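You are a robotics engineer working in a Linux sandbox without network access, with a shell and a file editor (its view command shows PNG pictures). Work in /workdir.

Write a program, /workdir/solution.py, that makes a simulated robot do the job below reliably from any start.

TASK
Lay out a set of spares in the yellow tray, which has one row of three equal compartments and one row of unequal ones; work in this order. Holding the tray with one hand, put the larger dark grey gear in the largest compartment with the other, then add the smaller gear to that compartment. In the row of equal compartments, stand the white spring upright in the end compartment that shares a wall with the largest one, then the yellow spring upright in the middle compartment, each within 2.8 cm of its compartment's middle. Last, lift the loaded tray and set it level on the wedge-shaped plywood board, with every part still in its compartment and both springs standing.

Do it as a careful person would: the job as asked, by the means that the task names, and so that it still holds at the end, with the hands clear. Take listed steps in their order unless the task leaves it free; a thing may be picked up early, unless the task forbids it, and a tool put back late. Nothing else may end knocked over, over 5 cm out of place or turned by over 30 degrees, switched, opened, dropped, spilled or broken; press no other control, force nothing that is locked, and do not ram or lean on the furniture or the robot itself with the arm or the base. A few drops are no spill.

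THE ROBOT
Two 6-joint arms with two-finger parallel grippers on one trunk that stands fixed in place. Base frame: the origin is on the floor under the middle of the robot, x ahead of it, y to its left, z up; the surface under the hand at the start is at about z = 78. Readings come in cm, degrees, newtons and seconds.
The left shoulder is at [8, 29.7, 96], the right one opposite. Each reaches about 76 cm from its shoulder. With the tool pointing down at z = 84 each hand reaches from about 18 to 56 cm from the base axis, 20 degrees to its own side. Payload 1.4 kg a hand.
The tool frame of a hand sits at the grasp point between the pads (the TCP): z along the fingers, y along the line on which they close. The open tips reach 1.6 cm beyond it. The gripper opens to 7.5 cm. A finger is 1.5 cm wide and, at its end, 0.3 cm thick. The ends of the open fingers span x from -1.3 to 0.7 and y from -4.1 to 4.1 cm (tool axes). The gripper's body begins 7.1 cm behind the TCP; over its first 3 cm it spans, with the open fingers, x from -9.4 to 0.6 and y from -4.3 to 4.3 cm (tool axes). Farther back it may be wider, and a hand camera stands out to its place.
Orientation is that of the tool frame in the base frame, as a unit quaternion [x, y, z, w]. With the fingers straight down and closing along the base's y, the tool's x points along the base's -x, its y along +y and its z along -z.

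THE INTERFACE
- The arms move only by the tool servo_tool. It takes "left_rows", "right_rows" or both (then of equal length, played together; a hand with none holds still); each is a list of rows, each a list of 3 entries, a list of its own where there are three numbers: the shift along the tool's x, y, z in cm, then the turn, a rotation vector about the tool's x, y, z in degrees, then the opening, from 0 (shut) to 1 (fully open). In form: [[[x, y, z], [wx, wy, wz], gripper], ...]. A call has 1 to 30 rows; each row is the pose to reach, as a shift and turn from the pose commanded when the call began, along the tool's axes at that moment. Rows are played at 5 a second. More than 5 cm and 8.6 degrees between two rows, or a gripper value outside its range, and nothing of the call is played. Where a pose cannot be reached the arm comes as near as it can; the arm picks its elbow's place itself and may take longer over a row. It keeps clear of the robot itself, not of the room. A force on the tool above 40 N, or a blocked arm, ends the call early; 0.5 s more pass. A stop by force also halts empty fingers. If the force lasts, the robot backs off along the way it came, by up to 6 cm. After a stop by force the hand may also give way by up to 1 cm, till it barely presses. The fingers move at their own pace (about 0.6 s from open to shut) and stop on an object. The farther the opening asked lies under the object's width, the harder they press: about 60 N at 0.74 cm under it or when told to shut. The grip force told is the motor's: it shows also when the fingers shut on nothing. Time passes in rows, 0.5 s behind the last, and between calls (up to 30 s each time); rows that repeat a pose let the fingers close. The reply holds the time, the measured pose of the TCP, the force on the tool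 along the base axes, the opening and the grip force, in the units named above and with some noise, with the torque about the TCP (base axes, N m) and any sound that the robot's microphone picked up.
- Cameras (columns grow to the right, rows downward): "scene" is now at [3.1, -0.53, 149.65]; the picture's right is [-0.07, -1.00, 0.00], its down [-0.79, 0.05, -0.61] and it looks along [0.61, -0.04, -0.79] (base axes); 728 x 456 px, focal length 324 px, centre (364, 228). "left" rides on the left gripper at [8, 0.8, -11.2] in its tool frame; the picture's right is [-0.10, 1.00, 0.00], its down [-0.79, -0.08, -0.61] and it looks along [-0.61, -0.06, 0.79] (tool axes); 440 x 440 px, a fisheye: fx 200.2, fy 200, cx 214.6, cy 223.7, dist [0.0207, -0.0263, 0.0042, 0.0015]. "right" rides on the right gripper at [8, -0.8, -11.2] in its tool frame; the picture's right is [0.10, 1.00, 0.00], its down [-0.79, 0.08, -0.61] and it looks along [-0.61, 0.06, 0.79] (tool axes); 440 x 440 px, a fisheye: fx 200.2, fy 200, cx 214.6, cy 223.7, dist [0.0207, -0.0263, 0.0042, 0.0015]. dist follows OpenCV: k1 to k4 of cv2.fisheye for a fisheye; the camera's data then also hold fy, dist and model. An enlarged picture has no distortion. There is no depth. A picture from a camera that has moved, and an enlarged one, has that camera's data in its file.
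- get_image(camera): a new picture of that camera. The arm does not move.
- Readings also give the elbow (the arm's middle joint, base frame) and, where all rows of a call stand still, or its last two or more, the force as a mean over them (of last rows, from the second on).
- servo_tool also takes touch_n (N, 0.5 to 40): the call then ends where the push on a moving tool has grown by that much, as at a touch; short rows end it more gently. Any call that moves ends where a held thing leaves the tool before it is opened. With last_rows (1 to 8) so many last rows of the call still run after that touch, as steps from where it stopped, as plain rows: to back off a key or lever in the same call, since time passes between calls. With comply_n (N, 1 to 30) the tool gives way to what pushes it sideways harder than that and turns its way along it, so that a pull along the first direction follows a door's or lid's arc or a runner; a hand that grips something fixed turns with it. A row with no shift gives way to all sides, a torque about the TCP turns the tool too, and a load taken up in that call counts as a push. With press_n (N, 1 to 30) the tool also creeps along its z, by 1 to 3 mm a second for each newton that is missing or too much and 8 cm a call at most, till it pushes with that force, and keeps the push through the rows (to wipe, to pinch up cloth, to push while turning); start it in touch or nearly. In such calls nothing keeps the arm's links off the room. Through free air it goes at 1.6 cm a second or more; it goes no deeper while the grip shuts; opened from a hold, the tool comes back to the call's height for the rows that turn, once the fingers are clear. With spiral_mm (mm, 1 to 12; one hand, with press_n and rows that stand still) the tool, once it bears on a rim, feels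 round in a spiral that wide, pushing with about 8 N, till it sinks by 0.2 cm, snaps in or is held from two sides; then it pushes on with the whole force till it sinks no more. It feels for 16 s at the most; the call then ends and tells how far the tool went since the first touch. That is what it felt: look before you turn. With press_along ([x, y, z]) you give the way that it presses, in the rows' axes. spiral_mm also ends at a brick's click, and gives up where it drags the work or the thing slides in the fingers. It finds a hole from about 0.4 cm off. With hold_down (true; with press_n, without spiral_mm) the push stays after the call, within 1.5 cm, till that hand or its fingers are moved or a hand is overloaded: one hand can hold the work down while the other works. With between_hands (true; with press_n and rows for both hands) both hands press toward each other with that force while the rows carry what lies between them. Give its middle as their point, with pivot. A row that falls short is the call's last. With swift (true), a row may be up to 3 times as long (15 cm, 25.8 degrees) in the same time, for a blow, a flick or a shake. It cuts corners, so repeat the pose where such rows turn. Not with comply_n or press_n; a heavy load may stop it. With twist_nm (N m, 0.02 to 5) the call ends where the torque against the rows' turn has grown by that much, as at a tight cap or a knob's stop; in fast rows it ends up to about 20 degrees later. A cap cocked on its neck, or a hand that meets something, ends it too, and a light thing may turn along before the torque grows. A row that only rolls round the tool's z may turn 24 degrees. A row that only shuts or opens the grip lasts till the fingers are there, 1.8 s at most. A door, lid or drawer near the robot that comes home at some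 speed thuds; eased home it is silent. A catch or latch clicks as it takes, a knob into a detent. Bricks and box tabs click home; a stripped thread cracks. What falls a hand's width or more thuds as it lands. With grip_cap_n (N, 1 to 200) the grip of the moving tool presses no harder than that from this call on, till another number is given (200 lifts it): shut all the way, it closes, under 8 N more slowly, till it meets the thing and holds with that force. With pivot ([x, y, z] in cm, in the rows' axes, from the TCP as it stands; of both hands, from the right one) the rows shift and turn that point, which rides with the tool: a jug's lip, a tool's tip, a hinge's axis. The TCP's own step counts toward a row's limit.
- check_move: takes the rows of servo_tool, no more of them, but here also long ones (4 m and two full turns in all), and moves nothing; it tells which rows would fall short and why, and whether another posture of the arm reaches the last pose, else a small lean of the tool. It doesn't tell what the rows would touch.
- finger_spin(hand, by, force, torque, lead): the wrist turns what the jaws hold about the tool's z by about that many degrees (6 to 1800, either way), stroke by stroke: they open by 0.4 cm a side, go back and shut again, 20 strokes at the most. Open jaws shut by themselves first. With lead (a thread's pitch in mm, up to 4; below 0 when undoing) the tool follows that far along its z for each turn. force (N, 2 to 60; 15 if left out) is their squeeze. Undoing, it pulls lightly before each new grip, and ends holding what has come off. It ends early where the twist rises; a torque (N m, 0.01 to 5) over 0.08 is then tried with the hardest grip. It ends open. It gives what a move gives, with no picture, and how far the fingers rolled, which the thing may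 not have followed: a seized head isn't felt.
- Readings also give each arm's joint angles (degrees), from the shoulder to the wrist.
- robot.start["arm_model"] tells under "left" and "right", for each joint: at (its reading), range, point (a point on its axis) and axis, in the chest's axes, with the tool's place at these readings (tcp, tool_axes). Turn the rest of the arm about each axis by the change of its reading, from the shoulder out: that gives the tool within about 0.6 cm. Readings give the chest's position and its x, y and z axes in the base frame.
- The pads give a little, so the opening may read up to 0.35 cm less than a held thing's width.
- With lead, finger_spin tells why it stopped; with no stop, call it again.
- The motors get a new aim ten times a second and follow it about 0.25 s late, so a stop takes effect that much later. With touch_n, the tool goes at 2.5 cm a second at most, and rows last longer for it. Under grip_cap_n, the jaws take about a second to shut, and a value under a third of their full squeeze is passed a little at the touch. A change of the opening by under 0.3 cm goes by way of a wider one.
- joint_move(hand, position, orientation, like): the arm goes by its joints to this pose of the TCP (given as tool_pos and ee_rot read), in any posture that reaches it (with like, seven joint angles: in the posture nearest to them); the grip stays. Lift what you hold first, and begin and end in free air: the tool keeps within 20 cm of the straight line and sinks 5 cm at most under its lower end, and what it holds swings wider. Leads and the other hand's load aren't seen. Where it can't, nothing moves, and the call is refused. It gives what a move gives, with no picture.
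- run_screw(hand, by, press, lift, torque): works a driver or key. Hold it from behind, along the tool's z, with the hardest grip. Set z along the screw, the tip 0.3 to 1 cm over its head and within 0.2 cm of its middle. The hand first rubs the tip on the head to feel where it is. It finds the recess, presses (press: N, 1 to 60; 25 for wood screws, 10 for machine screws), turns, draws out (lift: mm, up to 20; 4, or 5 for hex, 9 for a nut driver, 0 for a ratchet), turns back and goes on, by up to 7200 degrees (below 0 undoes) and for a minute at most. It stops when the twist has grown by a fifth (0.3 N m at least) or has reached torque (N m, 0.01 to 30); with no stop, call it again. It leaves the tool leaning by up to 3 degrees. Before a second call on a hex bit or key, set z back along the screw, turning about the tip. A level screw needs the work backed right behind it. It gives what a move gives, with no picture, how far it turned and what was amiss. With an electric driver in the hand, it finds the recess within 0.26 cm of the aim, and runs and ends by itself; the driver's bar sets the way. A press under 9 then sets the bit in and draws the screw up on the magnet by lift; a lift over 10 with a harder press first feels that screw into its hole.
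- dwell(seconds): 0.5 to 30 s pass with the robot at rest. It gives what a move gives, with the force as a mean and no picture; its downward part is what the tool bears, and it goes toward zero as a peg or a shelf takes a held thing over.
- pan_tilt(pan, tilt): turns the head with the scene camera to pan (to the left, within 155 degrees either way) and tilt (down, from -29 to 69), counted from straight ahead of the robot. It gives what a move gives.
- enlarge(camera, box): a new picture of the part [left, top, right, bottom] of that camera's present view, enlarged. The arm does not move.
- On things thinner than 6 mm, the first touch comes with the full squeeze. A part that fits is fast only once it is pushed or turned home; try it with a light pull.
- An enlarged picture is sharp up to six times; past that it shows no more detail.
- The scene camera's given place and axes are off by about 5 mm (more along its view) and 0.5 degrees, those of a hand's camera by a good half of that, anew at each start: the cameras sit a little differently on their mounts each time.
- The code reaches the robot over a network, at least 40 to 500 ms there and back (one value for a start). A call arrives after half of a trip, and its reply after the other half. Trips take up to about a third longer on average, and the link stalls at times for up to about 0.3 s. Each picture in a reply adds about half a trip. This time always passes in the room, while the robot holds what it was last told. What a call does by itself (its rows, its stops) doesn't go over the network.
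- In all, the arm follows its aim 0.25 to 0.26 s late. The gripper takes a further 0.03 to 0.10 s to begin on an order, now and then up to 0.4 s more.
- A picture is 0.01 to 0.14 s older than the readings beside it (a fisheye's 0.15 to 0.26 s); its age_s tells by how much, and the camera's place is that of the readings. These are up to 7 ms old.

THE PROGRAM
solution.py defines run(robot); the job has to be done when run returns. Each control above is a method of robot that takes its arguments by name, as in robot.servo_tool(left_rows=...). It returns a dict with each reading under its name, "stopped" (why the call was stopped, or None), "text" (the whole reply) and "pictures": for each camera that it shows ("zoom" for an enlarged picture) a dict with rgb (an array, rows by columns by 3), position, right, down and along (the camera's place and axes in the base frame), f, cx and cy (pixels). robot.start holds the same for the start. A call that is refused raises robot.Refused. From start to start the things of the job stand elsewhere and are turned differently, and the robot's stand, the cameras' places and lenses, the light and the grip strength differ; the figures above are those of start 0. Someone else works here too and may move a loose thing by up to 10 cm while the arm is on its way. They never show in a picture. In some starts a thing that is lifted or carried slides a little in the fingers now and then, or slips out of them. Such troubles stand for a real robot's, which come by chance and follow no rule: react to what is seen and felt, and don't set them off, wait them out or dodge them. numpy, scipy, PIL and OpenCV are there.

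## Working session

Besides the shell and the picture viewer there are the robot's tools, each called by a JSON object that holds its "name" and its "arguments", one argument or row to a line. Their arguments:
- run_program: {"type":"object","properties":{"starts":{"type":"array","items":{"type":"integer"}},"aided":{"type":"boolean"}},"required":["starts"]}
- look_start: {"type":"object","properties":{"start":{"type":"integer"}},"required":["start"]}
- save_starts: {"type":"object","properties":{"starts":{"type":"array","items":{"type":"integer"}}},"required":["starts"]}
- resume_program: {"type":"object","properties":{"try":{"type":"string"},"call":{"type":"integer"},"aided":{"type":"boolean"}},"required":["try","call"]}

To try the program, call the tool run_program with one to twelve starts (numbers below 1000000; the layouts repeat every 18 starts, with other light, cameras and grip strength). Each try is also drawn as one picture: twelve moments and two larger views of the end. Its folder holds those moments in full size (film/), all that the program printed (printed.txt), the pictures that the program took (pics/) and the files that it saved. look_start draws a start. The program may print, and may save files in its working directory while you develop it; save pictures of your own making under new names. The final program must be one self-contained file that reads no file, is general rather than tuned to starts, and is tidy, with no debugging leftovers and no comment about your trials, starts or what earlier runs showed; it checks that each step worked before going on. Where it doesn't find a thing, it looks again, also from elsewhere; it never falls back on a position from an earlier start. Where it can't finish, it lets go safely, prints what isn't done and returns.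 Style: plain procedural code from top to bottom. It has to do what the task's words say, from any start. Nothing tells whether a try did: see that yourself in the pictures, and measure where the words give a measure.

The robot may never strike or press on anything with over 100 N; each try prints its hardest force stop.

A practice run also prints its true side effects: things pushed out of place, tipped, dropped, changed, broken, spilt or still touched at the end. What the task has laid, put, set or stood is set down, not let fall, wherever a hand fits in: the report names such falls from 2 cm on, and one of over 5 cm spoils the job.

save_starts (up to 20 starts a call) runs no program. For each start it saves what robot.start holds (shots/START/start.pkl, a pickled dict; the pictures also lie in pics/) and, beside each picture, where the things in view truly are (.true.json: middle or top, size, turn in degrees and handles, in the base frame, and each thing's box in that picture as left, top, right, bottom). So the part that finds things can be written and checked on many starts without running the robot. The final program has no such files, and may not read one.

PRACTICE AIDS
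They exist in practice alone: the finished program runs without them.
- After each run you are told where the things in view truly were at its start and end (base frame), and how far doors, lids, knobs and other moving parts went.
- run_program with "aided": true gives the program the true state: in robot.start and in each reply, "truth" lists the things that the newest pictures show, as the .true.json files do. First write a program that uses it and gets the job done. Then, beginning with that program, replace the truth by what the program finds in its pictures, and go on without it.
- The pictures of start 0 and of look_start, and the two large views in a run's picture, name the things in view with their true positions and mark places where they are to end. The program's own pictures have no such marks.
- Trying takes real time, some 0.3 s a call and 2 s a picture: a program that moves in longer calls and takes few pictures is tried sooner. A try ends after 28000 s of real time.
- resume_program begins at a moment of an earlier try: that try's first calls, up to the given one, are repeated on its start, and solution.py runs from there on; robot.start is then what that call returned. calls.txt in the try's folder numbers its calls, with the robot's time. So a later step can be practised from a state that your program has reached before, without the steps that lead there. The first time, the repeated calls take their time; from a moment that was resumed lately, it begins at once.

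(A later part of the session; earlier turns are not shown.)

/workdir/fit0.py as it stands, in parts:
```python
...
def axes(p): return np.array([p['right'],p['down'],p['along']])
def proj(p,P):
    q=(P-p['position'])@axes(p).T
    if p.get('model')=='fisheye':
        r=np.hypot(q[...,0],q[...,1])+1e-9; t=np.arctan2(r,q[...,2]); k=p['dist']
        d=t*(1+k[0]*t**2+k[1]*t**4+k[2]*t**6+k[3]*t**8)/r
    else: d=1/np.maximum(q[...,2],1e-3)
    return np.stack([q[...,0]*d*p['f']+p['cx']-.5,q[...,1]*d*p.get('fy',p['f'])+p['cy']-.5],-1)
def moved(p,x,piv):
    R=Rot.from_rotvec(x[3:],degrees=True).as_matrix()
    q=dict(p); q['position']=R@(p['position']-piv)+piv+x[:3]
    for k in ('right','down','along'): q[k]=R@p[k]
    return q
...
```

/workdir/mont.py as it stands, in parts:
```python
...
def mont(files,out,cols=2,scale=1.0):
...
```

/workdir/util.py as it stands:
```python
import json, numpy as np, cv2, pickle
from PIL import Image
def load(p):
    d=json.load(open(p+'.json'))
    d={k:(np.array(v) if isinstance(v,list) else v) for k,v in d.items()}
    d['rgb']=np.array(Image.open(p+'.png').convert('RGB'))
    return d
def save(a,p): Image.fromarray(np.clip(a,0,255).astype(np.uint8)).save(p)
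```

View /workdir/v/b.png

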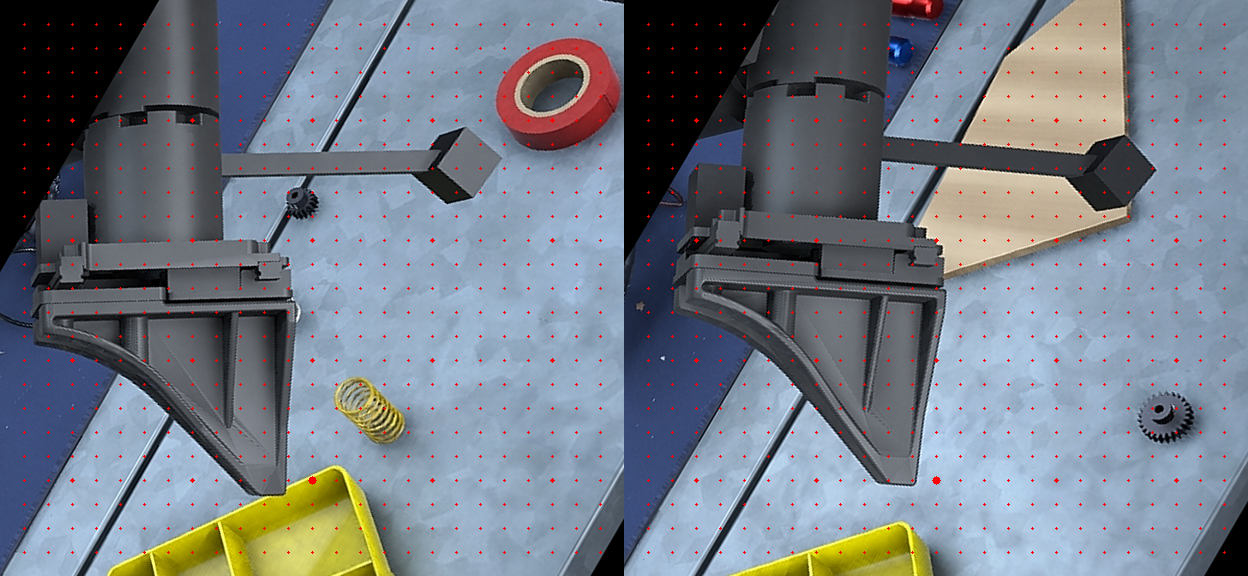

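```bash
cd /workdir; cat > reg0.py <<'E'
from fit0 import *
import time
S=6.0
def grid(x0,x1,y0,y1,z=78.):
    X,Y=np.meshgrid(np.arange(x0,x1,1/S),np.arange(y0,y1,1/S),indexing='ij'); return np.stack([X,Y,X*0+z],-1)
def warp(p,G,img=None):
    uv=proj(p,G).astype('f4'); img=p['rgb'] if img is None else img
    return cv2.remap(img,uv[...,0],uv[...,1],cv2.INTER_LINEAR)
def tablemask(rgb):
    f=cv2.GaussianBlur(rgb.astype('f4'),(0,0),1)
    l=f.mean(-1); br=(f[...,2]-f[...,0])/(l+5)
    m=(l>60)&(br>0.0)&(br<.6)
    med=np.median(l[m]); return m&(l>.68*med)
def texture(rgb,m):
    m=cv2.erode(m.astype('u1'),np.ones((5,5),'u1')).astype('f4')
    l=np.log(rgb.astype('f4').mean(-1)+8)
    g=lambda a,s: cv2.GaussianBlur(a*m,(0,0),s)/(cv2.GaussianBlur(m,(0,0),s)+1e-4)
    t=g(l,.8)-g(l,2.5); t=t-g(t,2.5)
    t=t/np.sqrt(g(t*t,6)+1e-6)
    return np.clip(t,-2,2)*m,m
def register(p,G,T,M,piv,x=None):
    x=np.zeros(6) if x is None else x
    for it,w in enumerate((14,5,3)):
        q=moved(p,x,piv); im=warp(q,G); m=tablemask(im)
        d=G-q['position']; m&=np.hypot(d[...,0],d[...,1])<2.2*abs(d[...,2])+3
        t,m=texture(im,m); r=13
        A=[];B=[];Q=[]
        for i in range(r+w,G.shape[0]-r-w,12):
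            for j in range(r+w,G.shape[1]-r-w,12):
                if m[i-r:i+r+1,j-r:j+r+1].mean()<.6 or M[i-r:i+r+1,j-r:j+r+1].mean()<.5: continue
                c=cv2.matchTemplate(T[i-r-w:i+r+w+1,j-r-w:j+r+w+1],t[i-r:i+r+1,j-r:j+r+1],cv2.TM_CCORR_NORMED)
                a,b=np.unravel_index(c.argmax(),c.shape)
                if not(0<a<2*w and 0<b<2*w) or c[a,b]<.3: continue
                da=.5*(c[a-1,b]-c[a+1,b])/(c[a-1,b]+c[a+1,b]-2*c[a,b]);db=.5*(c[a,b-1]-c[a,b+1])/(c[a,b-1]+c[a,b+1]-2*c[a,b])
                A.append(G[i,j]);B.append(G[i,j]+[(a+da-w)/S,(b+db-w)/S,0]);Q.append(c[a,b])
        if len(A)<6: return x,0,0,0,t
        A=np.array(A);B=np.array(B);Q=np.array(Q)
        rays=(A-q['position'])@axes(q).T
        def res(x):
            k=moved(p,x,piv); d=rays@axes(k); P=k['position']+d*((78-k['position'][2])/d[:,2])[:,None]
            return np.r_[((P-B)[:,:2]*Q[:,None]).ravel(),.02*x/[1,1,1,4,4,4]]
        x=least_squares(res,x,loss='soft_l1',f_scale=.1).x
        o=least_squares(res,x,loss='cauchy',f_scale=.05);x=o.x
        e=np.linalg.norm(o.fun[:-6].reshape(-1,2),axis=1)/Q
    return x,(e<.12).sum(),len(e),(np.median(Q).round(2),np.median(e).round(3)),t
if __name__=='__main__':
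    from mont import mont
    np.set_printoptions(precision=2,suppress=True,linewidth=200)
    ims=[]
    for run in ('004_start16','004_start34'):
        D=pickle.load(open(f'runs/{run}/log.pkl','rb'))
        G=grid(28,70,-33,38); im=warp(D['scene'][2],G); T,M=texture(im,tablemask(im)); ims.append(T)
        for k,l in enumerate(D['log']):
            if 'zoom' not in l: continue
            h=l['h'];piv=np.array(l['r'][h+'_tool_pos']);R=Rot.from_quat(l['r'][h+'_ee_rot']).as_matrix()
            t0=time.time();x,n,N,e,t=register(l['fish'],G,T,M,piv)
            print(h[0],np.delete(l['r'][h+'_joint angles'],2).round(),'dTCP',x[:3],'rot(tool)',R.T@x[3:],n,N,*np.ravel(e),round(time.time()-t0,1))
            if k in(1,22): ims.append(t)
    mont([np.clip(128+60*t,0,255).astype('u1') for t in ims],'v/a.png',3)
E
python3 reg0.py
```

```text
l [35. 47. 52. 81. 90.  0.] dTCP [ 1.95  0.35 -1.52] rot(tool) [-0.1  -0.92 -0.75] 12 34 0.38999998569488525 0.231 0.2
l [35. 48. 64. 68. 90. -0.] dTCP [ 0.35 -1.49 -1.16] rot(tool) [-2.1  -0.08 -3.28] 13 16 0.4099999964237213 0.056 0.2
l [31. 48. 64. 68. 90. -4.] dTCP [ 1.16  0.52 -0.48] rot(tool) [ 0.51 -1.16  2.76] 0 0 0 0.1
l [35. 48. 65. 68. 90. -0.] dTCP [-0.    1.95  0.79] rot(tool) [3.53 3.75 2.59] 4 6 0.3199999928474426 0.075 0.1
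l [35. 58. 46. 76. 90.  0.] dTCP [ 0.3   0.53 -1.59] rot(tool) [-1.48 -4.48 -2.81] 5 15 0.3499999940395355 0.245 0.2
l [35. 48. 65. 68. 90.  0.] dTCP [ 0.16 -1.67 -1.55] rot(tool) [-2.21  2.65 -0.98] 0 0 0 0.2
l [35. 68. 24. 80. 90.  0.] dTCP [ 1.71  1.27 -1.39] rot(tool) [-0.97  5.24  0.89] 119 157 0.4699999988079071 0.08 0.2
l [35. 41. 75. 42. 90. -0.] dTCP [ 0.3  -1.64  0.17] rot(tool) [-3.81  3.23 -2.79] 6 11 0.36000001430511475 0.118 0.1
l [35. 30. 99. 16. 90.  0.] dTCP [ 2.6   0.6  -0.62] rot(tool) [-0.53  2.54  1.1 ] 47 51 0.5799999833106995 0.047 0.1
l [ 36.  44.  70.  52. 104.  45.] dTCP [ 2.8   0.71 -0.26] rot(tool) [-2.28  1.15  1.31] 89 113 0.4699999988079071 0.072 0.2
l [ 34.  45.  70.  52.  76. -45.] dTCP [ 2.68  0.48 -0.13] rot(tool) [1.16 2.53 0.26] 90 104 0.5099999904632568 0.051 0.1
l [35. 40. 68. 52. 90.  0.] dTCP [ 2.7   0.69 -0.37] rot(tool) [-0.77  2.55  0.9 ] 121 153 0.46000000834465027 0.066 0.2
l [35. 41. 76. 43. 90.  0.] dTCP [ 1.85  1.72 -0.08] rot(tool) [0.79 1.19 3.41] 11 17 0.47999998927116394 0.091 0.2
r [39. 56. 35. 88. 90.  0.] dTCP [1.99 0.21 0.07] rot(tool) [-2.21 -2.17  1.76] 222 245 0.6200000047683716 0.041 0.2
r [39. 57. 47. 76. 90.  0.] dTCP [ 2.06  0.13 -0.04] rot(tool) [-2.25 -2.19  1.71] 153 170 0.6100000143051147 0.043 0.2
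r [43. 58. 45. 77. 90.  3.] dTCP [ 2.02  0.21 -0.16] rot(tool) [-2.34 -2.09  1.69] 148 160 0.5600000023841858 0.046 0.2
r [39. 58. 46. 76. 90.  0.] dTCP [ 1.94  0.32 -0.11] rot(tool) [-2.17 -2.25  1.48] 152 165 0.6299999952316284 0.043 0.2
r [39. 73. 18. 90. 90.  0.] dTCP [ 1.59 -2.16 -0.05] rot(tool) [-3.54 -0.77 -2.67] 0 0 0 0.1
r [39. 57. 49. 76. 90. -0.] dTCP [ 0.97 -0.62 -1.13] rot(tool) [-2.23  0.33  1.62] 125 138 0.6499999761581421 0.032 0.2
r [39. 72. 20. 89. 90. -0.] dTCP [ 2.75  0.95 -1.31] rot(tool) [ 2.24 -2.66  0.68] 22 66 0.5899999737739563 0.18 0.2
r [39. 48. 63. 50. 90. -0.] dTCP [ 0.6  -1.14 -1.54] rot(tool) [-2.02  1.16  1.26] 56 62 0.5799999833106995 0.028 0.1
r [39. 36. 90. 20. 90. -0.] dTCP [ 2.3   0.55 -0.55] rot(tool) [ 0.47  3.11 -0.14] 7 15 0.4399999976158142 0.12 0.1
r [ 38.  52.  55.  58.  76. -44.] dTCP [ 2.01 -0.01  0.32] rot(tool) [ 0.34 -2.57  0.75] 61 64 0.5600000023841858 0.034 0.1
r [ 40.  53.  55.  58. 104.  44.] dTCP [2.32 0.06 0.11] rot(tool) [-2.81  0.06  1.97] 152 200 0.5099999904632568 0.076 0.2
r [39. 49. 53. 58. 90.  0.] dTCP [1.95 0.19 0.02] rot(tool) [-1.89 -1.57  1.03] 164 205 0.5400000214576721 0.053 0.2
r [40. 49. 63. 48. 90. -0.] dTCP [2.01 0.11 0.26] rot(tool) [-1.87 -1.95  1.02] 95 109 0.5299999713897705 0.051 0.2
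l [35. 48. 50. 82. 90.  0.] dTCP [0.97 1.7  0.24] rot(tool) [-0.54  2.3   0.24] 242 260 0.7400000095367432 0.034 0.2
l [35. 49. 64. 68. 90.  0.] dTCP [0.93 1.67 0.29] rot(tool) [-0.45  2.36  0.4 ] 177 192 0.6899999976158142 0.036 0.2
l [31. 48. 63. 68. 90. -4.] dTCP [0.78 1.56 0.19] rot(tool) [-0.35  2.4   0.48] 187 211 0.7300000190734863 0.035 0.2
l [35. 48. 64. 68. 90.  0.] dTCP [1.02 1.84 0.24] rot(tool) [-0.49  2.36  0.18] 184 199 0.6899999976158142 0.03 0.2
l [35. 58. 46. 76. 90.  0.] dTCP [0.98 1.85 0.23] rot(tool) [-0.61  2.23  0.23] 192 213 0.6499999761581421 0.043 0.2
l [35. 49. 64. 68. 90.  0.] dTCP [0.87 1.79 0.17] rot(tool) [-0.56  2.61  0.33] 175 192 0.6899999976158142 0.034 0.2
l [35. 69. 23. 80. 90. -0.] dTCP [ 0.79 -0.58  1.19] rot(tool) [0.94 5.81 0.8 ] 5 6 0.38999998569488525 0.052 0.2
l [35. 41. 75. 43. 90.  0.] dTCP [ 0.04  0.87 -0.21] rot(tool) [ 0.05 -3.27  2.26] 7 8 0.33000001311302185 0.05 0.1
l [35. 30. 99. 16. 90.  0.] dTCP [ 0.55  1.83 -0.72] rot(tool) [-0.34  2.63  0.62] 72 84 0.5199999809265137 0.04 0.1
l [ 36.  45.  69.  52. 104.  44.] dTCP [ 0.42  1.65 -0.2 ] rot(tool) [-2.   1.2  1. ] 180 214 0.5600000023841858 0.045 0.2
l [ 34.  45.  69.  52.  76. -44.] dTCP [ 1.08  1.8  -0.18] rot(tool) [ 1.74  2.41 -0.18] 103 109 0.5699999928474426 0.035 0.1
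l [35. 40. 68. 52. 90.  0.] dTCP [ 0.7   1.93 -0.37] rot(tool) [-0.44  2.66  0.4 ] 196 227 0.5600000023841858 0.06 0.2
l [35. 42. 76. 43. 90. -0.] dTCP [ 0.7   1.94 -0.26] rot(tool) [-0.4   2.56  0.42] 152 175 0.5299999713897705 0.051 0.2
r [39. 56. 36. 88. 90.  0.] dTCP [ 0.52  0.92 -0.23] rot(tool) [-2.32 -2.27  1.04] 171 203 0.5600000023841858 0.055 0.2
r [39. 58. 47. 76. 90. -0.] dTCP [ 0.49  0.92 -0.23] rot(tool) [-2.28 -2.24  0.98] 133 146 0.550000011920929 0.046 0.2
r [43. 58. 46. 76. 90.  3.] dTCP [ 0.52  0.88 -0.25] rot(tool) [-2.33 -2.04  0.98] 121 135 0.5600000023841858 0.048 0.2
r [39. 58. 47. 76. 90.  0.] dTCP [ 0.42  1.02 -0.25] rot(tool) [-2.22 -2.22  0.79] 128 142 0.5600000023841858 0.038 0.2
r [39. 71. 20. 88. 90. -0.] dTCP [1.05 1.44 0.63] rot(tool) [-2.24 -4.39  0.8 ] 163 185 0.5799999833106995 0.053 0.2
r [39. 58. 46. 77. 90. -0.] dTCP [-0.05  0.6  -0.75] rot(tool) [-2.31 -0.87  0.89] 133 141 0.550000011920929 0.043 0.2
r [39. 70. 22. 87. 90. -0.] dTCP [ 0.47  1.04 -0.06] rot(tool) [-2.24 -2.73  0.82] 156 172 0.5799999833106995 0.04 0.2
r [39. 49. 64. 50. 90.  0.] dTCP [-0.05  0.35 -0.53] rot(tool) [-1.96 -0.98  0.57] 93 121 0.5 0.056 0.2
r [39. 36. 89. 20. 90. -0.] dTCP [0.21 0.56 0.27] rot(tool) [-1.81 -1.99  0.19] 51 59 0.46000000834465027 0.06 0.1
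r [ 38.  52.  55.  58.  76. -44.] dTCP [0.34 0.64 0.17] rot(tool) [ 0.22 -2.89  0.  ] 73 77 0.6499999761581421 0.039 0.1
r [ 41.  53.  55.  58. 104.  45.] dTCP [ 0.57  0.73 -0.04] rot(tool) [-2.75  0.26  1.27] 148 180 0.5600000023841858 0.046 0.2
r [40. 49. 52. 59. 90.  0.] dTCP [ 0.3   0.89 -0.  ] rot(tool) [-1.89 -2.02  0.45] 177 202 0.5699999928474426 0.056 0.2
r [39. 49. 62. 49. 90.  0.] dTCP [0.32 0.8  0.1 ] rot(tool) [-1.92 -2.17  0.44] 123 148 0.5 0.065 0.1
```

View /workdir/v/a.png

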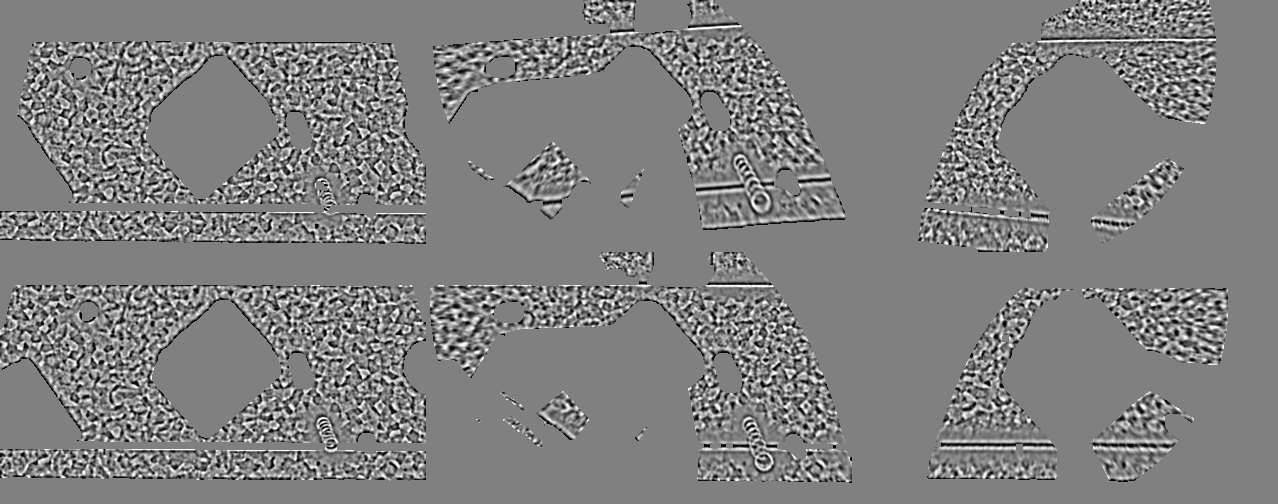

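```bash
cd /workdir; python3 -c "
from fit0 import *
np.set_printoptions(precision=2,suppress=True,linewidth=200)
for run in ('004_start16',):
  D=pickle.load(open(f'runs/{run}/log.pkl','rb'))
  for l in D['log']:
    if 'zoom' not in l: continue
    h=l['h'];piv=np.array(l['r'][h+'_tool_pos']);R=Rot.from_quat(l['r'][h+'_ee_rot']).as_matrix()
    print(h[0],np.delete(l['r'][h+'_joint angles'],2).round(),R.T@(l['zoom']['position']-piv),R.T@(l['fish']['position']-piv),l['zoom']['age_s'],l['r']['time_s'],l['r'][h+'_gripper_width'])
"; head -30 runs/004_start16/printed.txt | cut -c1-120
```

```text
l [35. 47. 52. 81. 90.  0.] [  7.97   0.81 -11.22] [  7.95   0.85 -11.21] 0.213 9.7 7.49
l [35. 48. 64. 68. 90. -0.] [  7.99   0.81 -11.23] [  7.98   0.81 -11.22] 0.215 11.8 7.49
l [31. 48. 64. 68. 90. -4.] [  8.03   0.83 -11.21] [  8.03   0.83 -11.21] 0.205 13.6 7.49
l [35. 48. 65. 68. 90. -0.] [  7.99   0.82 -11.2 ] [  7.99   0.82 -11.19] 0.217 15.5 7.49
l [35. 58. 46. 76. 90.  0.] [  7.93   0.78 -11.24] [  7.93   0.8  -11.25] 0.196 17.6 7.49
l [35. 48. 65. 68. 90.  0.] [  8.02   0.79 -11.17] [  8.02   0.79 -11.16] 0.226 19.4 7.49
l [35. 68. 24. 80. 90.  0.] [  8.03   0.76 -11.1 ] [  8.06   0.78 -11.03] 0.211 21.6 7.49
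l [35. 41. 75. 42. 90. -0.] [  7.9    0.83 -11.22] [  7.98   0.81 -11.21] 0.213 23.9 7.49
l [35. 30. 99. 16. 90.  0.] [  7.96   0.77 -11.19] [  7.97   0.76 -11.19] 0.215 25.9 7.49
l [ 36.  44.  70.  52. 104.  45.] [  7.94   0.81 -11.2 ] [  7.94   0.82 -11.2 ] 0.225 29.1 7.49
l [ 34.  45.  70.  52.  76. -45.] [  7.98   0.79 -11.19] [  7.98   0.8  -11.21] 0.199 33.3 7.49
l [35. 40. 68. 52. 90.  0.] [  7.98   0.8  -11.22] [  7.97   0.81 -11.22] 0.209 36.3 3.81
l [35. 41. 76. 43. 90.  0.] [  7.98   0.82 -11.18] [  7.97   0.82 -11.19] 0.198 38.3 0.0
r [39. 56. 35. 88. 90.  0.] [  8.04  -0.73 -11.28] [  8.05  -0.74 -11.29] 0.212 53.7 7.49
r [39. 57. 47. 76. 90.  0.] [  8.04  -0.75 -11.29] [  8.04  -0.75 -11.3 ] 0.214 55.9 7.49
r [43. 58. 45. 77. 90.  3.] [  8.08  -0.81 -11.29] [  8.07  -0.82 -11.29] 0.24 57.6 7.49
r [39. 58. 46. 76. 90.  0.] [  8.06  -0.83 -11.28] [  8.06  -0.83 -11.28] 0.219 59.6 7.49
r [39. 73. 18. 90. 90.  0.] [  8.06  -0.74 -11.26] [  8.05  -0.73 -11.26] 0.222 61.3 7.49
r [39. 57. 49. 76. 90. -0.] [  8.14  -0.77 -11.18] [  8.16  -0.77 -11.17] 0.211 63.1 7.49
r [39. 72. 20. 89. 90. -0.] [  8.05  -0.78 -11.33] [  8.01  -0.77 -11.37] 0.21 65.2 7.49
r [39. 48. 63. 50. 90. -0.] [  8.05  -0.78 -11.25] [  8.02  -0.75 -11.3 ] 0.232 67.4 7.49
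r [39. 36. 90. 20. 90. -0.] [  7.98  -0.82 -11.29] [  7.98  -0.82 -11.29] 0.211 69.5 7.49
r [ 38.  52.  55.  58.  76. -44.] [  7.99  -0.74 -11.27] [  7.99  -0.74 -11.28] 0.211 72.5 7.49
r [ 40.  53.  55.  58. 104.  44.] [  7.99  -0.77 -11.3 ] [  7.99  -0.77 -11.3 ] 0.209 76.6 7.49
r [39. 49. 53. 58. 90.  0.] [  7.96  -0.76 -11.37] [  7.96  -0.76 -11.36] 0.219 79.7 3.81
r [40. 49. 63. 48. 90. -0.] [  7.99  -0.76 -11.25] [  7.98  -0.79 -11.25] 0.208 81.6 0.0
left [40.6  5.8 92. ] err [-0.22 -0.28  0.81] [-1.  -0.6 -0.1] [-9.7, 8.2, -3.1] None []
left [40.6  5.8 92. ] err [-0.18 -0.07  0.01] [-0.1  0.1  0. ] [-3.7, 4.0, -1.6] None []
left [40.6  5.8 86. ] err [ 0.19 -0.26  0.36] [-0.3 -0.3  0.1] [1.2, -1.4, 2.4] None []
left [40.6  5.8 86. ] err [-0.15  0.13 -0.3 ] [ 0.6  0.3 -0.2] [-5.5, 3.6, 0.1] None []
left [42.3  8.3 86. ] err [ 0.03 -0.02 -0.09] [ 0.2 -0.2 -0.1] [-9.2, 5.3, 0.1] None []
left [42.3  8.3 86. ] err [ 0.07  0.01 -0.06] [ 0.2 -0.2  0. ] [-4.1, 2.2, 0.8] None []
left [40.6  5.8 86. ] err [ 0.28  0.29 -0.03] [-0.1  0.1  0. ] [6.6, -3.5, 0.8] None []
left [40.6  5.8 86. ] err [-0.21  0.15 -0.47] [ 0.3  0.6 -0.1] [4.6, -2.6, -0.1] None []
left [43.   4.1 86. ] err [ 0.12 -0.25  0.66] [-0.5 -0.7 -0.2] [-9.8, 7.9, -1.1] None []
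left [43.   4.1 86. ] err [-0.18  0.   -0.03] [ 0.2  0.2 -0.1] [-9.8, 7.8, -1.4] None []
left [40.6  5.8 86. ] err [-0.06 -0.13 -0.73] [0.5 0.9 0.1] [10.0, -6.6, -1.0] None []
left [40.6  5.8 86. ] err [-0.14  0.13  0.02] [0.1 0.2 0.2] [5.2, -3.8, 0.0] None []
left [45.5  2.4 86. ] err [ 0.91 -0.62  1.07] [-3.5 -5.1  0.2] [-9.0, 6.8, -1.4] None ['left hand out of reach, approach
left [45.5  2.4 86. ] err [ 1.57 -1.01  0.39] [-4.3 -6.1  0.2] [-10.1, 6.6, -1.8] None ['left hand out of reach, approac
left [45.5  2.4 86. ] err [-2.55  1.68 -0.43] [5.  7.  0.1] [8.9, -4.8, 1.2] None []
left [45.5  2.4 86. ] err [ 0.37 -0.25  0.51] [-0.8 -1.  -0.1] [3.8, -2.2, 1.1] None []
left [45.5  2.4 86. ] err [-0.31  0.25 -0.36] [0.6 0.6 0.1] [7.3, -5.1, -1.5] None []
left [45.5  2.4 86. ] err [-0.25  0.19 -0.34] [ 0.2  0.5 -0.1] [5.2, -4.6, -1.2] None []
left [45.5  2.4 86. ] err [ 0.31 -0.19  1.22] [-1.2 -1.5 -0.4] [1.1, 0.9, -1.1] None []
left [45.5  2.4 86. ] err [-0.05  0.04 -0.06] [-0.1  0.2  0.2] [-3.4, 3.3, -1.1] None []
left [45.5  2.4 86. ] err [-0.02 -0.24  0.06] [ 0.3 -0.5  0.3] [-1.5, -0.4, 1.9] None []
left [45.5  2.4 86. ] err [-0.01  0.11 -0.03] [ 0.1  0.2 -0.1] [-10.6, 3.7, -1.4] None []
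left [45.5  2.4 90. ] err [-0.09  0.39 -1.19] [ 0.5  1.5 -0.3] [-5.8, 5.0, -2.4] None []
left [45.5  2.4 90. ] err [-0.02 -0.08 -0.25] [0.1 0.4 0.2] [-2.8, 3.6, -3.3] None []
left [45.5  2.4 86. ] err [ 0.37 -0.34  1.41] [-0.9 -1.2  0.2] [-2.1, 1.6, 0.5] None []
left [45.5  2.4 86. ] err [ 0.03 -0.05  0.31] [-0.3 -0.7 -0.1] [-3.5, 3.1, 1.1] None []
left [ 36   8 100] err [-0.16 -0.04 -1.19] [ 1.2  1.2 -0.1] [2.8, -2.4, -1.8] None []
left [ 36   8 100] err [ 0.15 -0.14  0.39] [-0.2 -9.5  0. ] [-5.5, -1.7, -0.5] None ['left hand out of reach, approached
left [ 36   8 100] err [-0.03  0.01 -0.08] [-0.3  2.2  0.3] [6.8, 0.1, 1.3] None []
left [ 36   8 100] err [-0.17 -0.1   0.07] [ 0.4 -8.3 -0. ] [-5.9, -1.0, -0.1] None ['left hand out of reach, approached
```

```bash
cd /workdir; cat > kin.py <<'E'
import numpy as np
from scipy.spatial.transform import Rotation as Rot

def arm_geometry(model, chest):
    at = np.array(model["at"]); pt = np.array(model["point"]) + chest; ax = np.array(model["axis"])
    tool = np.array(model["tool_axes"]).T; tcp = np.array(model["tcp"]) + chest
    wrist = pt[6] + ax[6] * ((pt[5] - pt[6]) @ ax[6])
    out = np.cross(ax[1], [0, 0, 1.0])
    links = [pt[3] - pt[1], pt[4] - pt[3], wrist - pt[4]]
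    lean = np.degrees([np.arctan2(v @ out, v[2]) for v in links])
    zero = (np.diff(np.r_[0, lean]) - at[[1, 3, 4]] + 180) % 360 - 180
    return dict(base=np.r_[pt[0, :2], pt[1, 2]], step=(pt[1] - pt[0]) @ out, lengths=np.linalg.norm(links, axis=1), zero=zero,
                wrist=tool.T @ (wrist - tcp), sense=ax[0, 2], limits=np.delete(np.array(model["range"]), 2, 0))

def joints_for(arm, p, R):
    w = p + R @ arm["wrist"] - arm["base"]
    az = np.arctan2(w[..., 1], w[..., 0])
    out = np.stack([np.cos(az), np.sin(az), 0 * az], -1); side = np.stack([-np.sin(az), np.cos(az), 0 * az], -1)
    z = R[..., 2] + 0 * out
    pitch = np.arctan2((z * out).sum(-1), z[..., 2]) % (2 * np.pi)
    a, b, c = arm["lengths"]
    r = np.hypot(w[..., 0], w[..., 1]) - arm["step"] - c * np.sin(pitch); h = w[..., 2] - c * np.cos(pitch)
    bend = np.arccos(np.clip((r * r + h * h - a * a - b * b) / (2 * a * b), -1, 1))
    lift = np.arctan2(r, h) - np.arctan2(b * np.sin(bend), a + b * np.cos(bend))
    swing = np.arcsin((z * side).sum(-1)); roll = np.arctan2(-(R[..., 0] * side).sum(-1), (R[..., 1] * side).sum(-1))
    s = arm["sense"]
    q = np.degrees(np.stack([s * az, lift, bend, pitch - lift - bend, np.pi / 2 - s * swing, -s * roll], -1))
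    q[..., 1:4] -= arm["zero"]
    return q, a + b - np.hypot(r, h)

def pose_for(arm, q):
    s = arm["sense"]; lean = np.radians(np.cumsum(q[1:4] + arm["zero"]))
    turn = Rot.from_euler("z", s * q[0], degrees=True)
    R = (turn * Rot.from_euler("YXZ", [np.degrees(lean[2]), s * (q[4] - 90), s * q[5]], degrees=True)).as_matrix()
    w = turn.apply([arm["step"] + arm["lengths"] @ np.sin(lean), 0, arm["lengths"] @ np.cos(lean)])
    return arm["base"] + w - R @ arm["wrist"], R
E
python3 -c "
from kin import *;import pickle
np.set_printoptions(precision=2,suppress=True,linewidth=200)
for s in (0,5,16):
  st=pickle.load(open(f'shots/{s}/start.pkl','rb'))
  A={h:arm_geometry(st['arm_model'][h],np.array(st['chest position'])) for h in ('left','right')};print(A['left']['wrist'],A['right']['wrist'],A['right']['zero'],A['right']['lengths'])
D=pickle.load(open('runs/004_start16/log.pkl','rb'))
for l in D['log'][::3]+D['log'][24:26]:
    h=l['h'];p=np.array(l['r'][h+'_tool_pos']);R=Rot.from_quat(l['r'][h+'_ee_rot']).as_matrix();q=np.delete(l['r'][h+'_joint angles'],2)
    p2,R2=pose_for(A[h],q)
    print(h,joints_for(A[h],p,R)[0]-q,p2-p,Rot.from_matrix(R2@R.T).as_rotvec(degrees=True))
"
cat kin.py > solution.py; cat >> solution.py <<'E'
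import pickle
def tool_rot(yaw, tilt):
    return (Rot.from_euler('z', yaw, degrees=True) * Rot.from_euler('y', 180 - tilt, degrees=True)).as_matrix()
def run(robot):
    st=robot.start;log=[];rng=np.random.default_rng(int(st['pictures']['scene']['f']*10))
    cmd={}
    for h,s in (('left',1),('right',-1)):
        cmd[h]=(np.array([42.,25*s,92]),tool_rot(0,20))
        r=robot.joint_move(hand=h,position=cmd[h][0].tolist(),orientation=Rot.from_matrix(cmd[h][1]).as_quat().tolist())
    log.append(('jm',dict(cmd),r))
    def move(tg,step,tag,hold=0):
        rows={};n=1;dd={}
        for h,(p,R) in tg.items():
            p0,R0=cmd[h];d=R0.T@(p-p0); w=Rot.from_matrix(R0.T@R).as_rotvec(degrees=True);dd[h]=d,w
            n=max(n,int(max(np.linalg.norm(d)/step,np.linalg.norm(w)/5))+1)
        for h,(d,w) in dd.items():
            rows[h+'_rows']=[[(d*min(i/n,1)).tolist(),(w*min(i/n,1)).tolist(),1] for i in range(1,n+1+hold)];cmd[h]=tg[h]
        r=robot.servo_tool(**rows);log.append((tag,dict(cmd),r))
    for k in range(8):
        move({h:(np.array([rng.uniform(38,52),s*rng.uniform(16,35),rng.uniform(91,94)]),tool_rot(rng.uniform(-30,30),rng.uniform(15,35))) for h,s in (('left',1),('right',-1))},2,'long')
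        log.append(('dwell',dict(cmd),robot.dwell(seconds=2)))
        move({h:(cmd[h][0]+[0,0,-3],cmd[h][1]) for h in cmd},.5,'down',k%2*4)
        move(dict(cmd),1,'still',3)
        for j in range(4):
            move({h:(cmd[h][0]+rng.normal(0,.25,3),cmd[h][1]) for h in cmd},.3,'small',k%2*4)
    pickle.dump(dict(log=log,start={k:v for k,v in st.items() if k!='pictures'}),open('log.pkl','wb'))
E
```

```text
[ -4.4    0.   -16.64] [ -4.39  -0.   -16.64] [  0.   -13.75  13.81] [26.4  25.23  7.4 ]
[ -4.41   0.   -16.63] [ -4.4   -0.   -16.62] [ -0.02 -13.76  13.76] [26.4  25.23  7.41]
[ -4.4   -0.01 -16.64] [ -4.4   -0.   -16.63] [  0.01 -13.78  13.74] [26.4  25.23  7.4 ]
left [-0.02 -0.12  0.22 -0.09 -0.04 -0.03] [ 0.03 -0.02  0.  ] [ 0.03 -0.04  0.01]
left [ 0.01 -0.09  0.1  -0.08  0.   -0.01] [ 0.    0.   -0.02] [0.04 0.06 0.02]
left [ 0.04  0.37 -0.78  0.48  0.04 -0.02] [ 0.01  0.01 -0.02] [-0.08 -0.03  0.05]
left [ 0.01 -0.03  0.16 -0.02 -0.03  0.02] [ 0.06 -0.02  0.05] [-0.03 -0.1  -0.  ]
left [ 0.02 -0.09  0.07  0.02  0.03 -0.03] [ 0.03 -0.01 -0.03] [-0.04  0.03  0.04]
right [-0.04  0.04 -0.12  0.05 -0.03 -0.04] [-0.03  0.01 -0.02] [-0.04  0.   -0.01]
right [ 0.03 -0.04  0.15 -0.15 -0.03  0.07] [ 0.02 -0.03  0.04] [-0.04  0.    0.04]
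right [ 0.01 -0.1   0.3  -0.16 -0.04 -0.01] [ 0.02 -0.01  0.04] [-0.01 -0.05 -0.02]
right [ 0.02  0.05 -0.16  0.15 -0.04 -0.05] [ 0.01 -0.03 -0.03] [-0.01 -0.03 -0.08]
right [-0.09 -0.06 -0.04  0.1  -0.14 -0.03] [-0.02  0.04 -0.06] [-0.09 -0.08  0.01]
right [ 0.02  0.05 -0.16  0.15 -0.04 -0.05] [ 0.01 -0.03 -0.03] [-0.01 -0.03 -0.08]
right [ 0.02  0.    0.05 -0.07  0.02 -0.08] [-0.   -0.01  0.02] [ 0.02  0.03 -0.09]
```

{"name": "run_program", "arguments": {
  "starts": [16,2]
}}

```text
start 16: the program ran to its end; ended at 115 s after 66 calls; force stops 0; side effects: none; picture: runs/005_start16/film.png
truly, at the start (base frame, cm): pinion gear middle [37.3, -19.0, 78.7], turned -57.0 degrees; parts tray middle [45.5, 2.4, 79.5], turned 132.0 degrees; parts tray large compartment top [45.3, 7.4, 78.2], turned 132.0 degrees; pinion gear middle [58.6, 27.6, 78.7], turned -7.0 degrees; shock spring middle [55.7, 20.3, 80.2], turned 141.0 degrees; parts tray top [45.5, 2.4, 78.4], turned 132.0 degrees; shock spring middle [45.5, 16.0, 80.2], turned -78.0 degrees; plywood offcut middle [52.9, -33.4, 78.4], turned -171.0 degrees; insulating tape middle [46.0, 37.4, 78.9], turned -90.0 degrees
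truly, at the end (base frame, cm): pinion gear middle [37.3, -19.0, 78.7], turned -57.0 degrees; parts tray middle [45.5, 2.4, 79.5], turned 132.0 degrees; parts tray large compartment top [45.3, 7.4, 78.2], turned 132.0 degrees; pinion gear middle [58.6, 27.6, 78.7], turned -7.0 degrees; shock spring middle [55.7, 20.3, 80.2], turned 141.0 degrees; parts tray top [45.5, 2.4, 78.4], turned 132.0 degrees; shock spring middle [45.5, 16.0, 80.2], turned -78.0 degrees; plywood offcut middle [52.9, -33.4, 78.4], turned -171.0 degrees; insulating tape middle [46.0, 37.4, 78.9], turned -90.0 degrees; rear left wheel nut middle [75.0, -12.6, 88.0], turned -90.0 degrees; rear left wheel middle [77.2, -12.6, 88.0], turned -90.0 degrees; rear left tyre warmer middle [77.1, -12.6, 87.9], turned -90.0 degrees; hex driver middle [75.3, -37.0, 79.2], turned -2.0 degrees; rear left body pad middle [80.0, -18.4, 95.5], turned to -0.0 degrees (shut -12.0, open 12.0); hex driver middle [75.0, -40.2, 79.2], turned 1.0 degrees; front left wheel nut middle [75.0, 20.4, 88.0], turned -90.0 degrees
truly, parts that move: motor fan rotor turns from 0 (shut) to 360 (open) degrees: 0 at the start, 0 to 0 on the way, 0 at the end; rear left body pad turns from -12 (shut) to 12 (open) degrees: -0 at the start, -0 to -0 on the way, -0 at the end

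start 2: the program ran to its end; ended at 123 s after 66 calls; force stops 0; side effects: none; picture: runs/005_start2/film.png
truly, at the start (base frame, cm): pinion gear middle [58.9, -23.9, 78.7], turned 107.0 degrees; parts tray middle [48.9, -10.6, 79.5], turned -9.0 degrees; parts tray large compartment top [52.3, -14.4, 78.2], turned -9.0 degrees; pinion gear middle [64.4, 7.8, 78.7], turned -131.0 degrees; shock spring middle [59.9, 16.1, 80.2], turned -77.0 degrees; parts tray top [48.9, -10.6, 78.4], turned -9.0 degrees; shock spring middle [43.3, 6.8, 80.2], turned -152.0 degrees; plywood offcut middle [56.6, -43.1, 78.4], turned 3.0 degrees; insulating tape middle [51.0, 21.9, 78.9], turned -90.0 degrees
truly, at the end (base frame, cm): pinion gear middle [58.9, -23.9, 78.7], turned 107.0 degrees; parts tray middle [48.9, -10.6, 79.5], turned -9.0 degrees; parts tray large compartment top [52.3, -14.4, 78.2], turned -9.0 degrees; pinion gear middle [64.4, 7.8, 78.7], turned -131.0 degrees; shock spring middle [59.9, 16.1, 80.2], turned -77.0 degrees; parts tray top [48.9, -10.6, 78.4], turned -9.0 degrees; shock spring middle [43.3, 6.8, 80.2], turned -152.0 degrees; plywood offcut middle [56.6, -43.1, 78.4], turned 3.0 degrees; insulating tape middle [51.0, 21.9, 78.9], turned -90.0 degrees; rear left wheel nut middle [80.0, -22.6, 88.0], turned -90.0 degrees; rear left wheel middle [82.2, -22.6, 88.0], turned -90.0 degrees; rear left tyre warmer middle [82.1, -22.6, 87.9], turned -90.0 degrees; hex driver middle [80.3, -47.0, 79.2], turned -2.0 degrees; hex driver middle [80.0, -50.2, 79.2], turned 1.0 degrees; front left wheel nut middle [80.0, 10.4, 88.0], turned -90.0 degrees; rear left body pad middle [85.0, -28.4, 95.5], turned to -0.0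 degrees (shut -12.0, open 12.0)
truly, parts that move: front left steering knuckle turns from -18 (shut) to 18 (open) degrees: 0 at the start, 0 to 0 on the way, 0 at the end; rear left body pad turns from -12 (shut) to 12 (open) degrees: -0 at the start, -0 to -0 on the way, -0 at the end; front left body pad turns from -12 (shut) to 12 (open) degrees: -0 at the start, -0 to -0 on the way, -0 at the end
```

```bash
cd /workdir; python3 -c "
from kin import *;import pickle
import matplotlib; matplotlib.use('Agg'); import matplotlib.pyplot as plt
" ; cat > fr.py <<'E'
from kin import *;import pickle,sys
np.set_printoptions(precision=2,suppress=True,linewidth=200,sign=' ',formatter={'float':lambda v:'%6.2f'%v})
for run,h,n in (('005_start16','left',26),('005_start2','right',18)):
  D=pickle.load(open(f'runs/{run}/log.pkl','rb'));st=D['start']
  A=arm_geometry(st['arm_model'][h],np.array(st['chest position']));q0=0
  for tag,cmd,r in D['log'][:n]:
    qc=joints_for(A,*cmd[h])[0];q=np.delete(r[h+'_joint angles'],2)
    print('%5s'%tag,qc-q0,q-qc,np.array(r[h+'_tool_pos'])-cmd[h][0]);q0=qc
E
python3 fr.py; pip list 2>/dev/null | head -40
```

```text
   jm [  8.26  12.52 104.25  43.46  92.82   7.76] [  0.04  -0.22  -0.35   0.04  -0.12   0.14] [  0.17  -0.10   0.31]
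 long [  3.12  -3.01   3.45  -7.33  -3.77  -9.67] [ -0.27   0.59  -0.40   0.27   0.26   0.51] [  0.06   0.19  -0.25]
dwell [  0.00   0.00   0.00   0.00   0.00   0.00] [ -0.17   0.49  -0.20   0.27   0.26   0.51] [  0.03   0.19  -0.24]
 down [  0.00   1.90   4.85  -6.75   0.00   0.00] [ -0.17  -0.70  -0.15   0.12   0.26   0.41] [  0.14   0.13   0.50]
still [  0.00   0.00   0.00   0.00   0.00   0.00] [ -0.17  -0.70  -0.15   0.12   0.26   0.41] [  0.13   0.12   0.49]
small [  0.31  -0.74   0.56   0.18   0.14   0.28] [ -0.28   0.04  -0.21  -0.06   0.12   0.13] [  0.14   0.20   0.08]
small [ -0.50   0.21  -0.76   0.56  -0.22  -0.44] [  0.01  -0.17   0.55  -0.62   0.34   0.27] [ -0.07   0.09  -0.13]
small [ -0.50   1.00  -1.27   0.29  -0.23  -0.45] [  0.22  -0.56   0.72  -0.61   0.37   0.42] [ -0.11  -0.07   0.06]
small [  0.47   1.00  -0.63  -0.38   0.21   0.42] [ -0.05  -0.66   0.75  -0.23   0.16   0.00] [ -0.21   0.13   0.05]
 long [ -1.89   5.73  -9.71  -1.69   5.00   8.29] [  0.34  -0.69   0.76   0.06  -0.24  -0.38] [ -0.39  -0.20   0.06]
dwell [  0.00   0.00   0.00   0.00   0.00   0.00] [  0.34  -0.69   0.66   0.06  -0.24  -0.38] [ -0.38  -0.19   0.07]
 down [  0.00   2.10   4.33  -6.42   0.00   0.00] [  0.24  -0.59  -0.16   0.19  -0.24  -0.38] [  0.09  -0.25   0.55]
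still [  0.00   0.00   0.00   0.00   0.00   0.00] [  0.24  -0.59  -0.16   0.19  -0.24  -0.38] [  0.09  -0.24   0.54]
small [ -0.17   0.19  -0.00  -0.20  -0.09  -0.15] [  0.31  -0.58  -0.06   0.09  -0.14  -0.24] [ -0.01  -0.23   0.46]
small [ -0.56  -0.67   0.80  -0.16  -0.30  -0.48] [  0.27  -0.01  -0.07  -0.05   0.16   0.14] [  0.02  -0.14   0.03]
small [  0.19   0.06  -0.84   0.79   0.10   0.16] [  0.09  -0.07   0.47  -0.44   0.06  -0.02] [ -0.14  -0.05  -0.20]
small [ -0.17  -0.86   0.58   0.28  -0.09  -0.14] [  0.16   0.70  -0.10  -0.52   0.05   0.13] [  0.12  -0.15  -0.43]
 long [-11.40 -10.65   4.39  18.89   4.85  16.53] [  0.25   0.45   0.01  -0.51  -0.20  -0.30] [  0.13  -0.17  -0.27]
dwell [  0.00   0.00   0.00   0.00   0.00   0.00] [  0.25   0.55   0.01  -0.51  -0.10  -0.30] [  0.12  -0.15  -0.29]
 down [  0.00   2.08   4.72  -6.80   0.00   0.00] [  0.05  -0.63  -0.41   0.49  -0.10  -0.30] [  0.08  -0.07   0.50]
still [  0.00   0.00   0.00   0.00   0.00   0.00] [  0.05  -0.63  -0.41   0.49  -0.10  -0.30] [  0.08  -0.06   0.49]
small [ -0.48   0.04   0.09  -0.20  -0.16  -0.46] [  0.14  -0.47  -0.40   0.49  -0.04   0.06] [  0.05  -0.09   0.38]
small [ -0.43  -0.02   0.54  -0.58  -0.15  -0.41] [  0.17  -0.45  -0.54   0.57   0.11   0.27] [  0.12  -0.10   0.44]
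small [ -0.98  -0.19  -0.46   0.52  -0.33  -0.93] [  0.25  -0.26  -0.08   0.05   0.14   0.30] [  0.04  -0.11   0.15]
small [ -0.67   0.47  -0.25  -0.31  -0.23  -0.64] [  0.22  -0.53   0.16   0.36   0.17   0.33] [ -0.18  -0.11   0.21]
 long [ -0.69  -7.08   0.29   0.83 -19.72 -43.00] [  0.21   0.35   0.47  -0.27   0.19   0.43] [ -0.16  -0.11  -0.45]
   jm [  8.24  12.52 104.27  43.39  92.81   7.74] [ -0.14  -0.52  -0.57   0.01  -0.31  -0.24] [  0.31   0.04   0.58]
 long [ -1.20  23.72 -35.43  13.79  -3.18  -8.90] [  0.16  -0.64   0.45  -0.18   0.17   0.36] [ -0.06   0.11   0.26]
dwell [  0.00   0.00   0.00   0.00   0.00   0.00] [  0.16  -0.54   0.35  -0.18   0.17   0.36] [ -0.03   0.08   0.23]
 down [  0.00   0.61   5.85  -6.46   0.00   0.00] [  0.06  -0.45  -0.89   0.78   0.17   0.26] [  0.17   0.01   0.78]
still [  0.00   0.00   0.00   0.00   0.00   0.00] [  0.06  -0.35  -0.89   0.78   0.17   0.26] [  0.17   0.04   0.67]
small [ -0.42   0.01  -0.03   0.03  -0.13  -0.40] [  0.19  -0.36  -0.76   0.65   0.20   0.36] [  0.07   0.15   0.61]
small [ -0.56   0.38  -0.25  -0.13  -0.17  -0.53] [  0.14  -0.64  -0.31   0.58   0.17   0.39] [ -0.01   0.09   0.62]
small [ -0.09  -0.33  -0.19   0.52  -0.03  -0.09] [  0.14  -0.31  -0.12   0.16   0.20   0.38] [  0.05   0.08   0.33]
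small [  0.11  -0.32   0.97  -0.65   0.03   0.11] [  0.02  -0.09  -0.89   0.80   0.16   0.27] [  0.12   0.02   0.41]
 long [-10.50 -36.14  45.81 -19.07  -7.50 -13.44] [  0.22   1.05  -1.10   0.97   0.37   0.31] [  0.11   0.03  -0.06]
dwell [  0.00   0.00   0.00   0.00   0.00   0.00] [  0.22   0.95  -1.10   0.97   0.37   0.31] [  0.11   0.02  -0.04]
 down [  0.00   2.51   4.72  -7.23   0.00   0.00] [  0.12  -0.16  -0.72   0.81   0.27   0.11] [  0.12  -0.04   0.37]
still [  0.00   0.00   0.00   0.00   0.00   0.00] [  0.12  -0.16  -0.72   0.81   0.27   0.11] [  0.11  -0.04   0.36]
small [ -0.14  -0.12   1.31  -1.18  -0.07  -0.13] [  0.16  -0.05  -0.63   0.78   0.33   0.24] [  0.07   0.01   0.27]
small [  0.21  -0.01   0.37  -0.39   0.10   0.19] [ -0.05  -0.04  -0.50   0.77   0.24   0.05] [  0.02  -0.07   0.22]
small [ -0.45  -0.51   1.19  -0.62  -0.21  -0.41] [  0.31   0.37  -0.59   0.69   0.44   0.36] [  0.02   0.06  -0.02]
small [ -0.43   1.09  -0.99  -0.04  -0.20  -0.39] [  0.14  -0.12   0.21   0.64   0.34   0.15] [ -0.36   0.02  -0.12]
 long [  2.58  -1.07  -9.97  11.08  -0.86  -1.55] [ -0.64   0.35   0.88  -0.34   0.20   0.19] [ -0.31  -0.41  -0.61]Traceback (most recent call last):
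  File "<string>", line 3, in <module>
    import matplotlib; matplotlib.use('Agg'); import matplotlib.pyplot as plt
    ^^^^^^^^^^^^^^^^^
ModuleNotFoundError: No module named 'matplotlib'
```

```bash
cd /workdir; cat kin.py > solution.py; cat >> solution.py <<'E'
import pickle
def tool_rot(yaw, tilt):
    return (Rot.from_euler('z', yaw, degrees=True) * Rot.from_euler('y', 180 - tilt, degrees=True))
def run(robot):
    D=dict(start={k:v for k,v in robot.start.items() if k!='pictures'})
    for h,s in (('left',1),('right',-1)):
        p=np.array(robot.start[h+'_tool_pos'])
        if p[2]<95: robot.servo_tool(**{h+'_rows':[[[0,0,-2*i],[0,0,0],1] for i in range(1,5)]})
        robot.joint_move(hand=h,position=[14,60*s,98],orientation=tool_rot(75*s,20).as_quat().tolist())
    robot.pan_tilt(pan=0,tilt=56)
    g=robot.get_image(camera='scene'); D['truth']=g['truth']; sc=D['scene']=g['pictures']['scene']
    def zoom(c,k):
        q=np.array([sc['right'],sc['down'],sc['along']])@(np.array(c)-sc['position']);u,v=q[:2]/q[2]*sc['f']+[sc['cx'],sc['cy']]
        w=364/k
        return robot.enlarge(camera='scene',box=[int(u-w),int(v-w*.626),int(u+w),int(v+w*.626)])['pictures']['zoom']
    D['tiles']=[zoom([49,y,78],1000/sc['f']) for y in (46,0,-46)]
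    D['close']=[(t,zoom(t['centre'],5.9)) for t in D['truth'] if 'centre' in t and t['name'] in ('parts tray','pinion gear','shock spring')]
    D['hand']=[]
    for h,s in (('left',1),('right',-1)):
        r=robot.joint_move(hand=h,position=[46,27*s,90],orientation=tool_rot(0,10).as_quat().tolist())
        D['hand'].append(dict(h=h,r=r,zoom=robot.enlarge(camera=h,box=[140,160,290,310])['pictures']['zoom'],fish=robot.get_image(camera=h)['pictures'][h]))
    pickle.dump(D,open('log.pkl','wb'))
E
```

```text
(no output)
```

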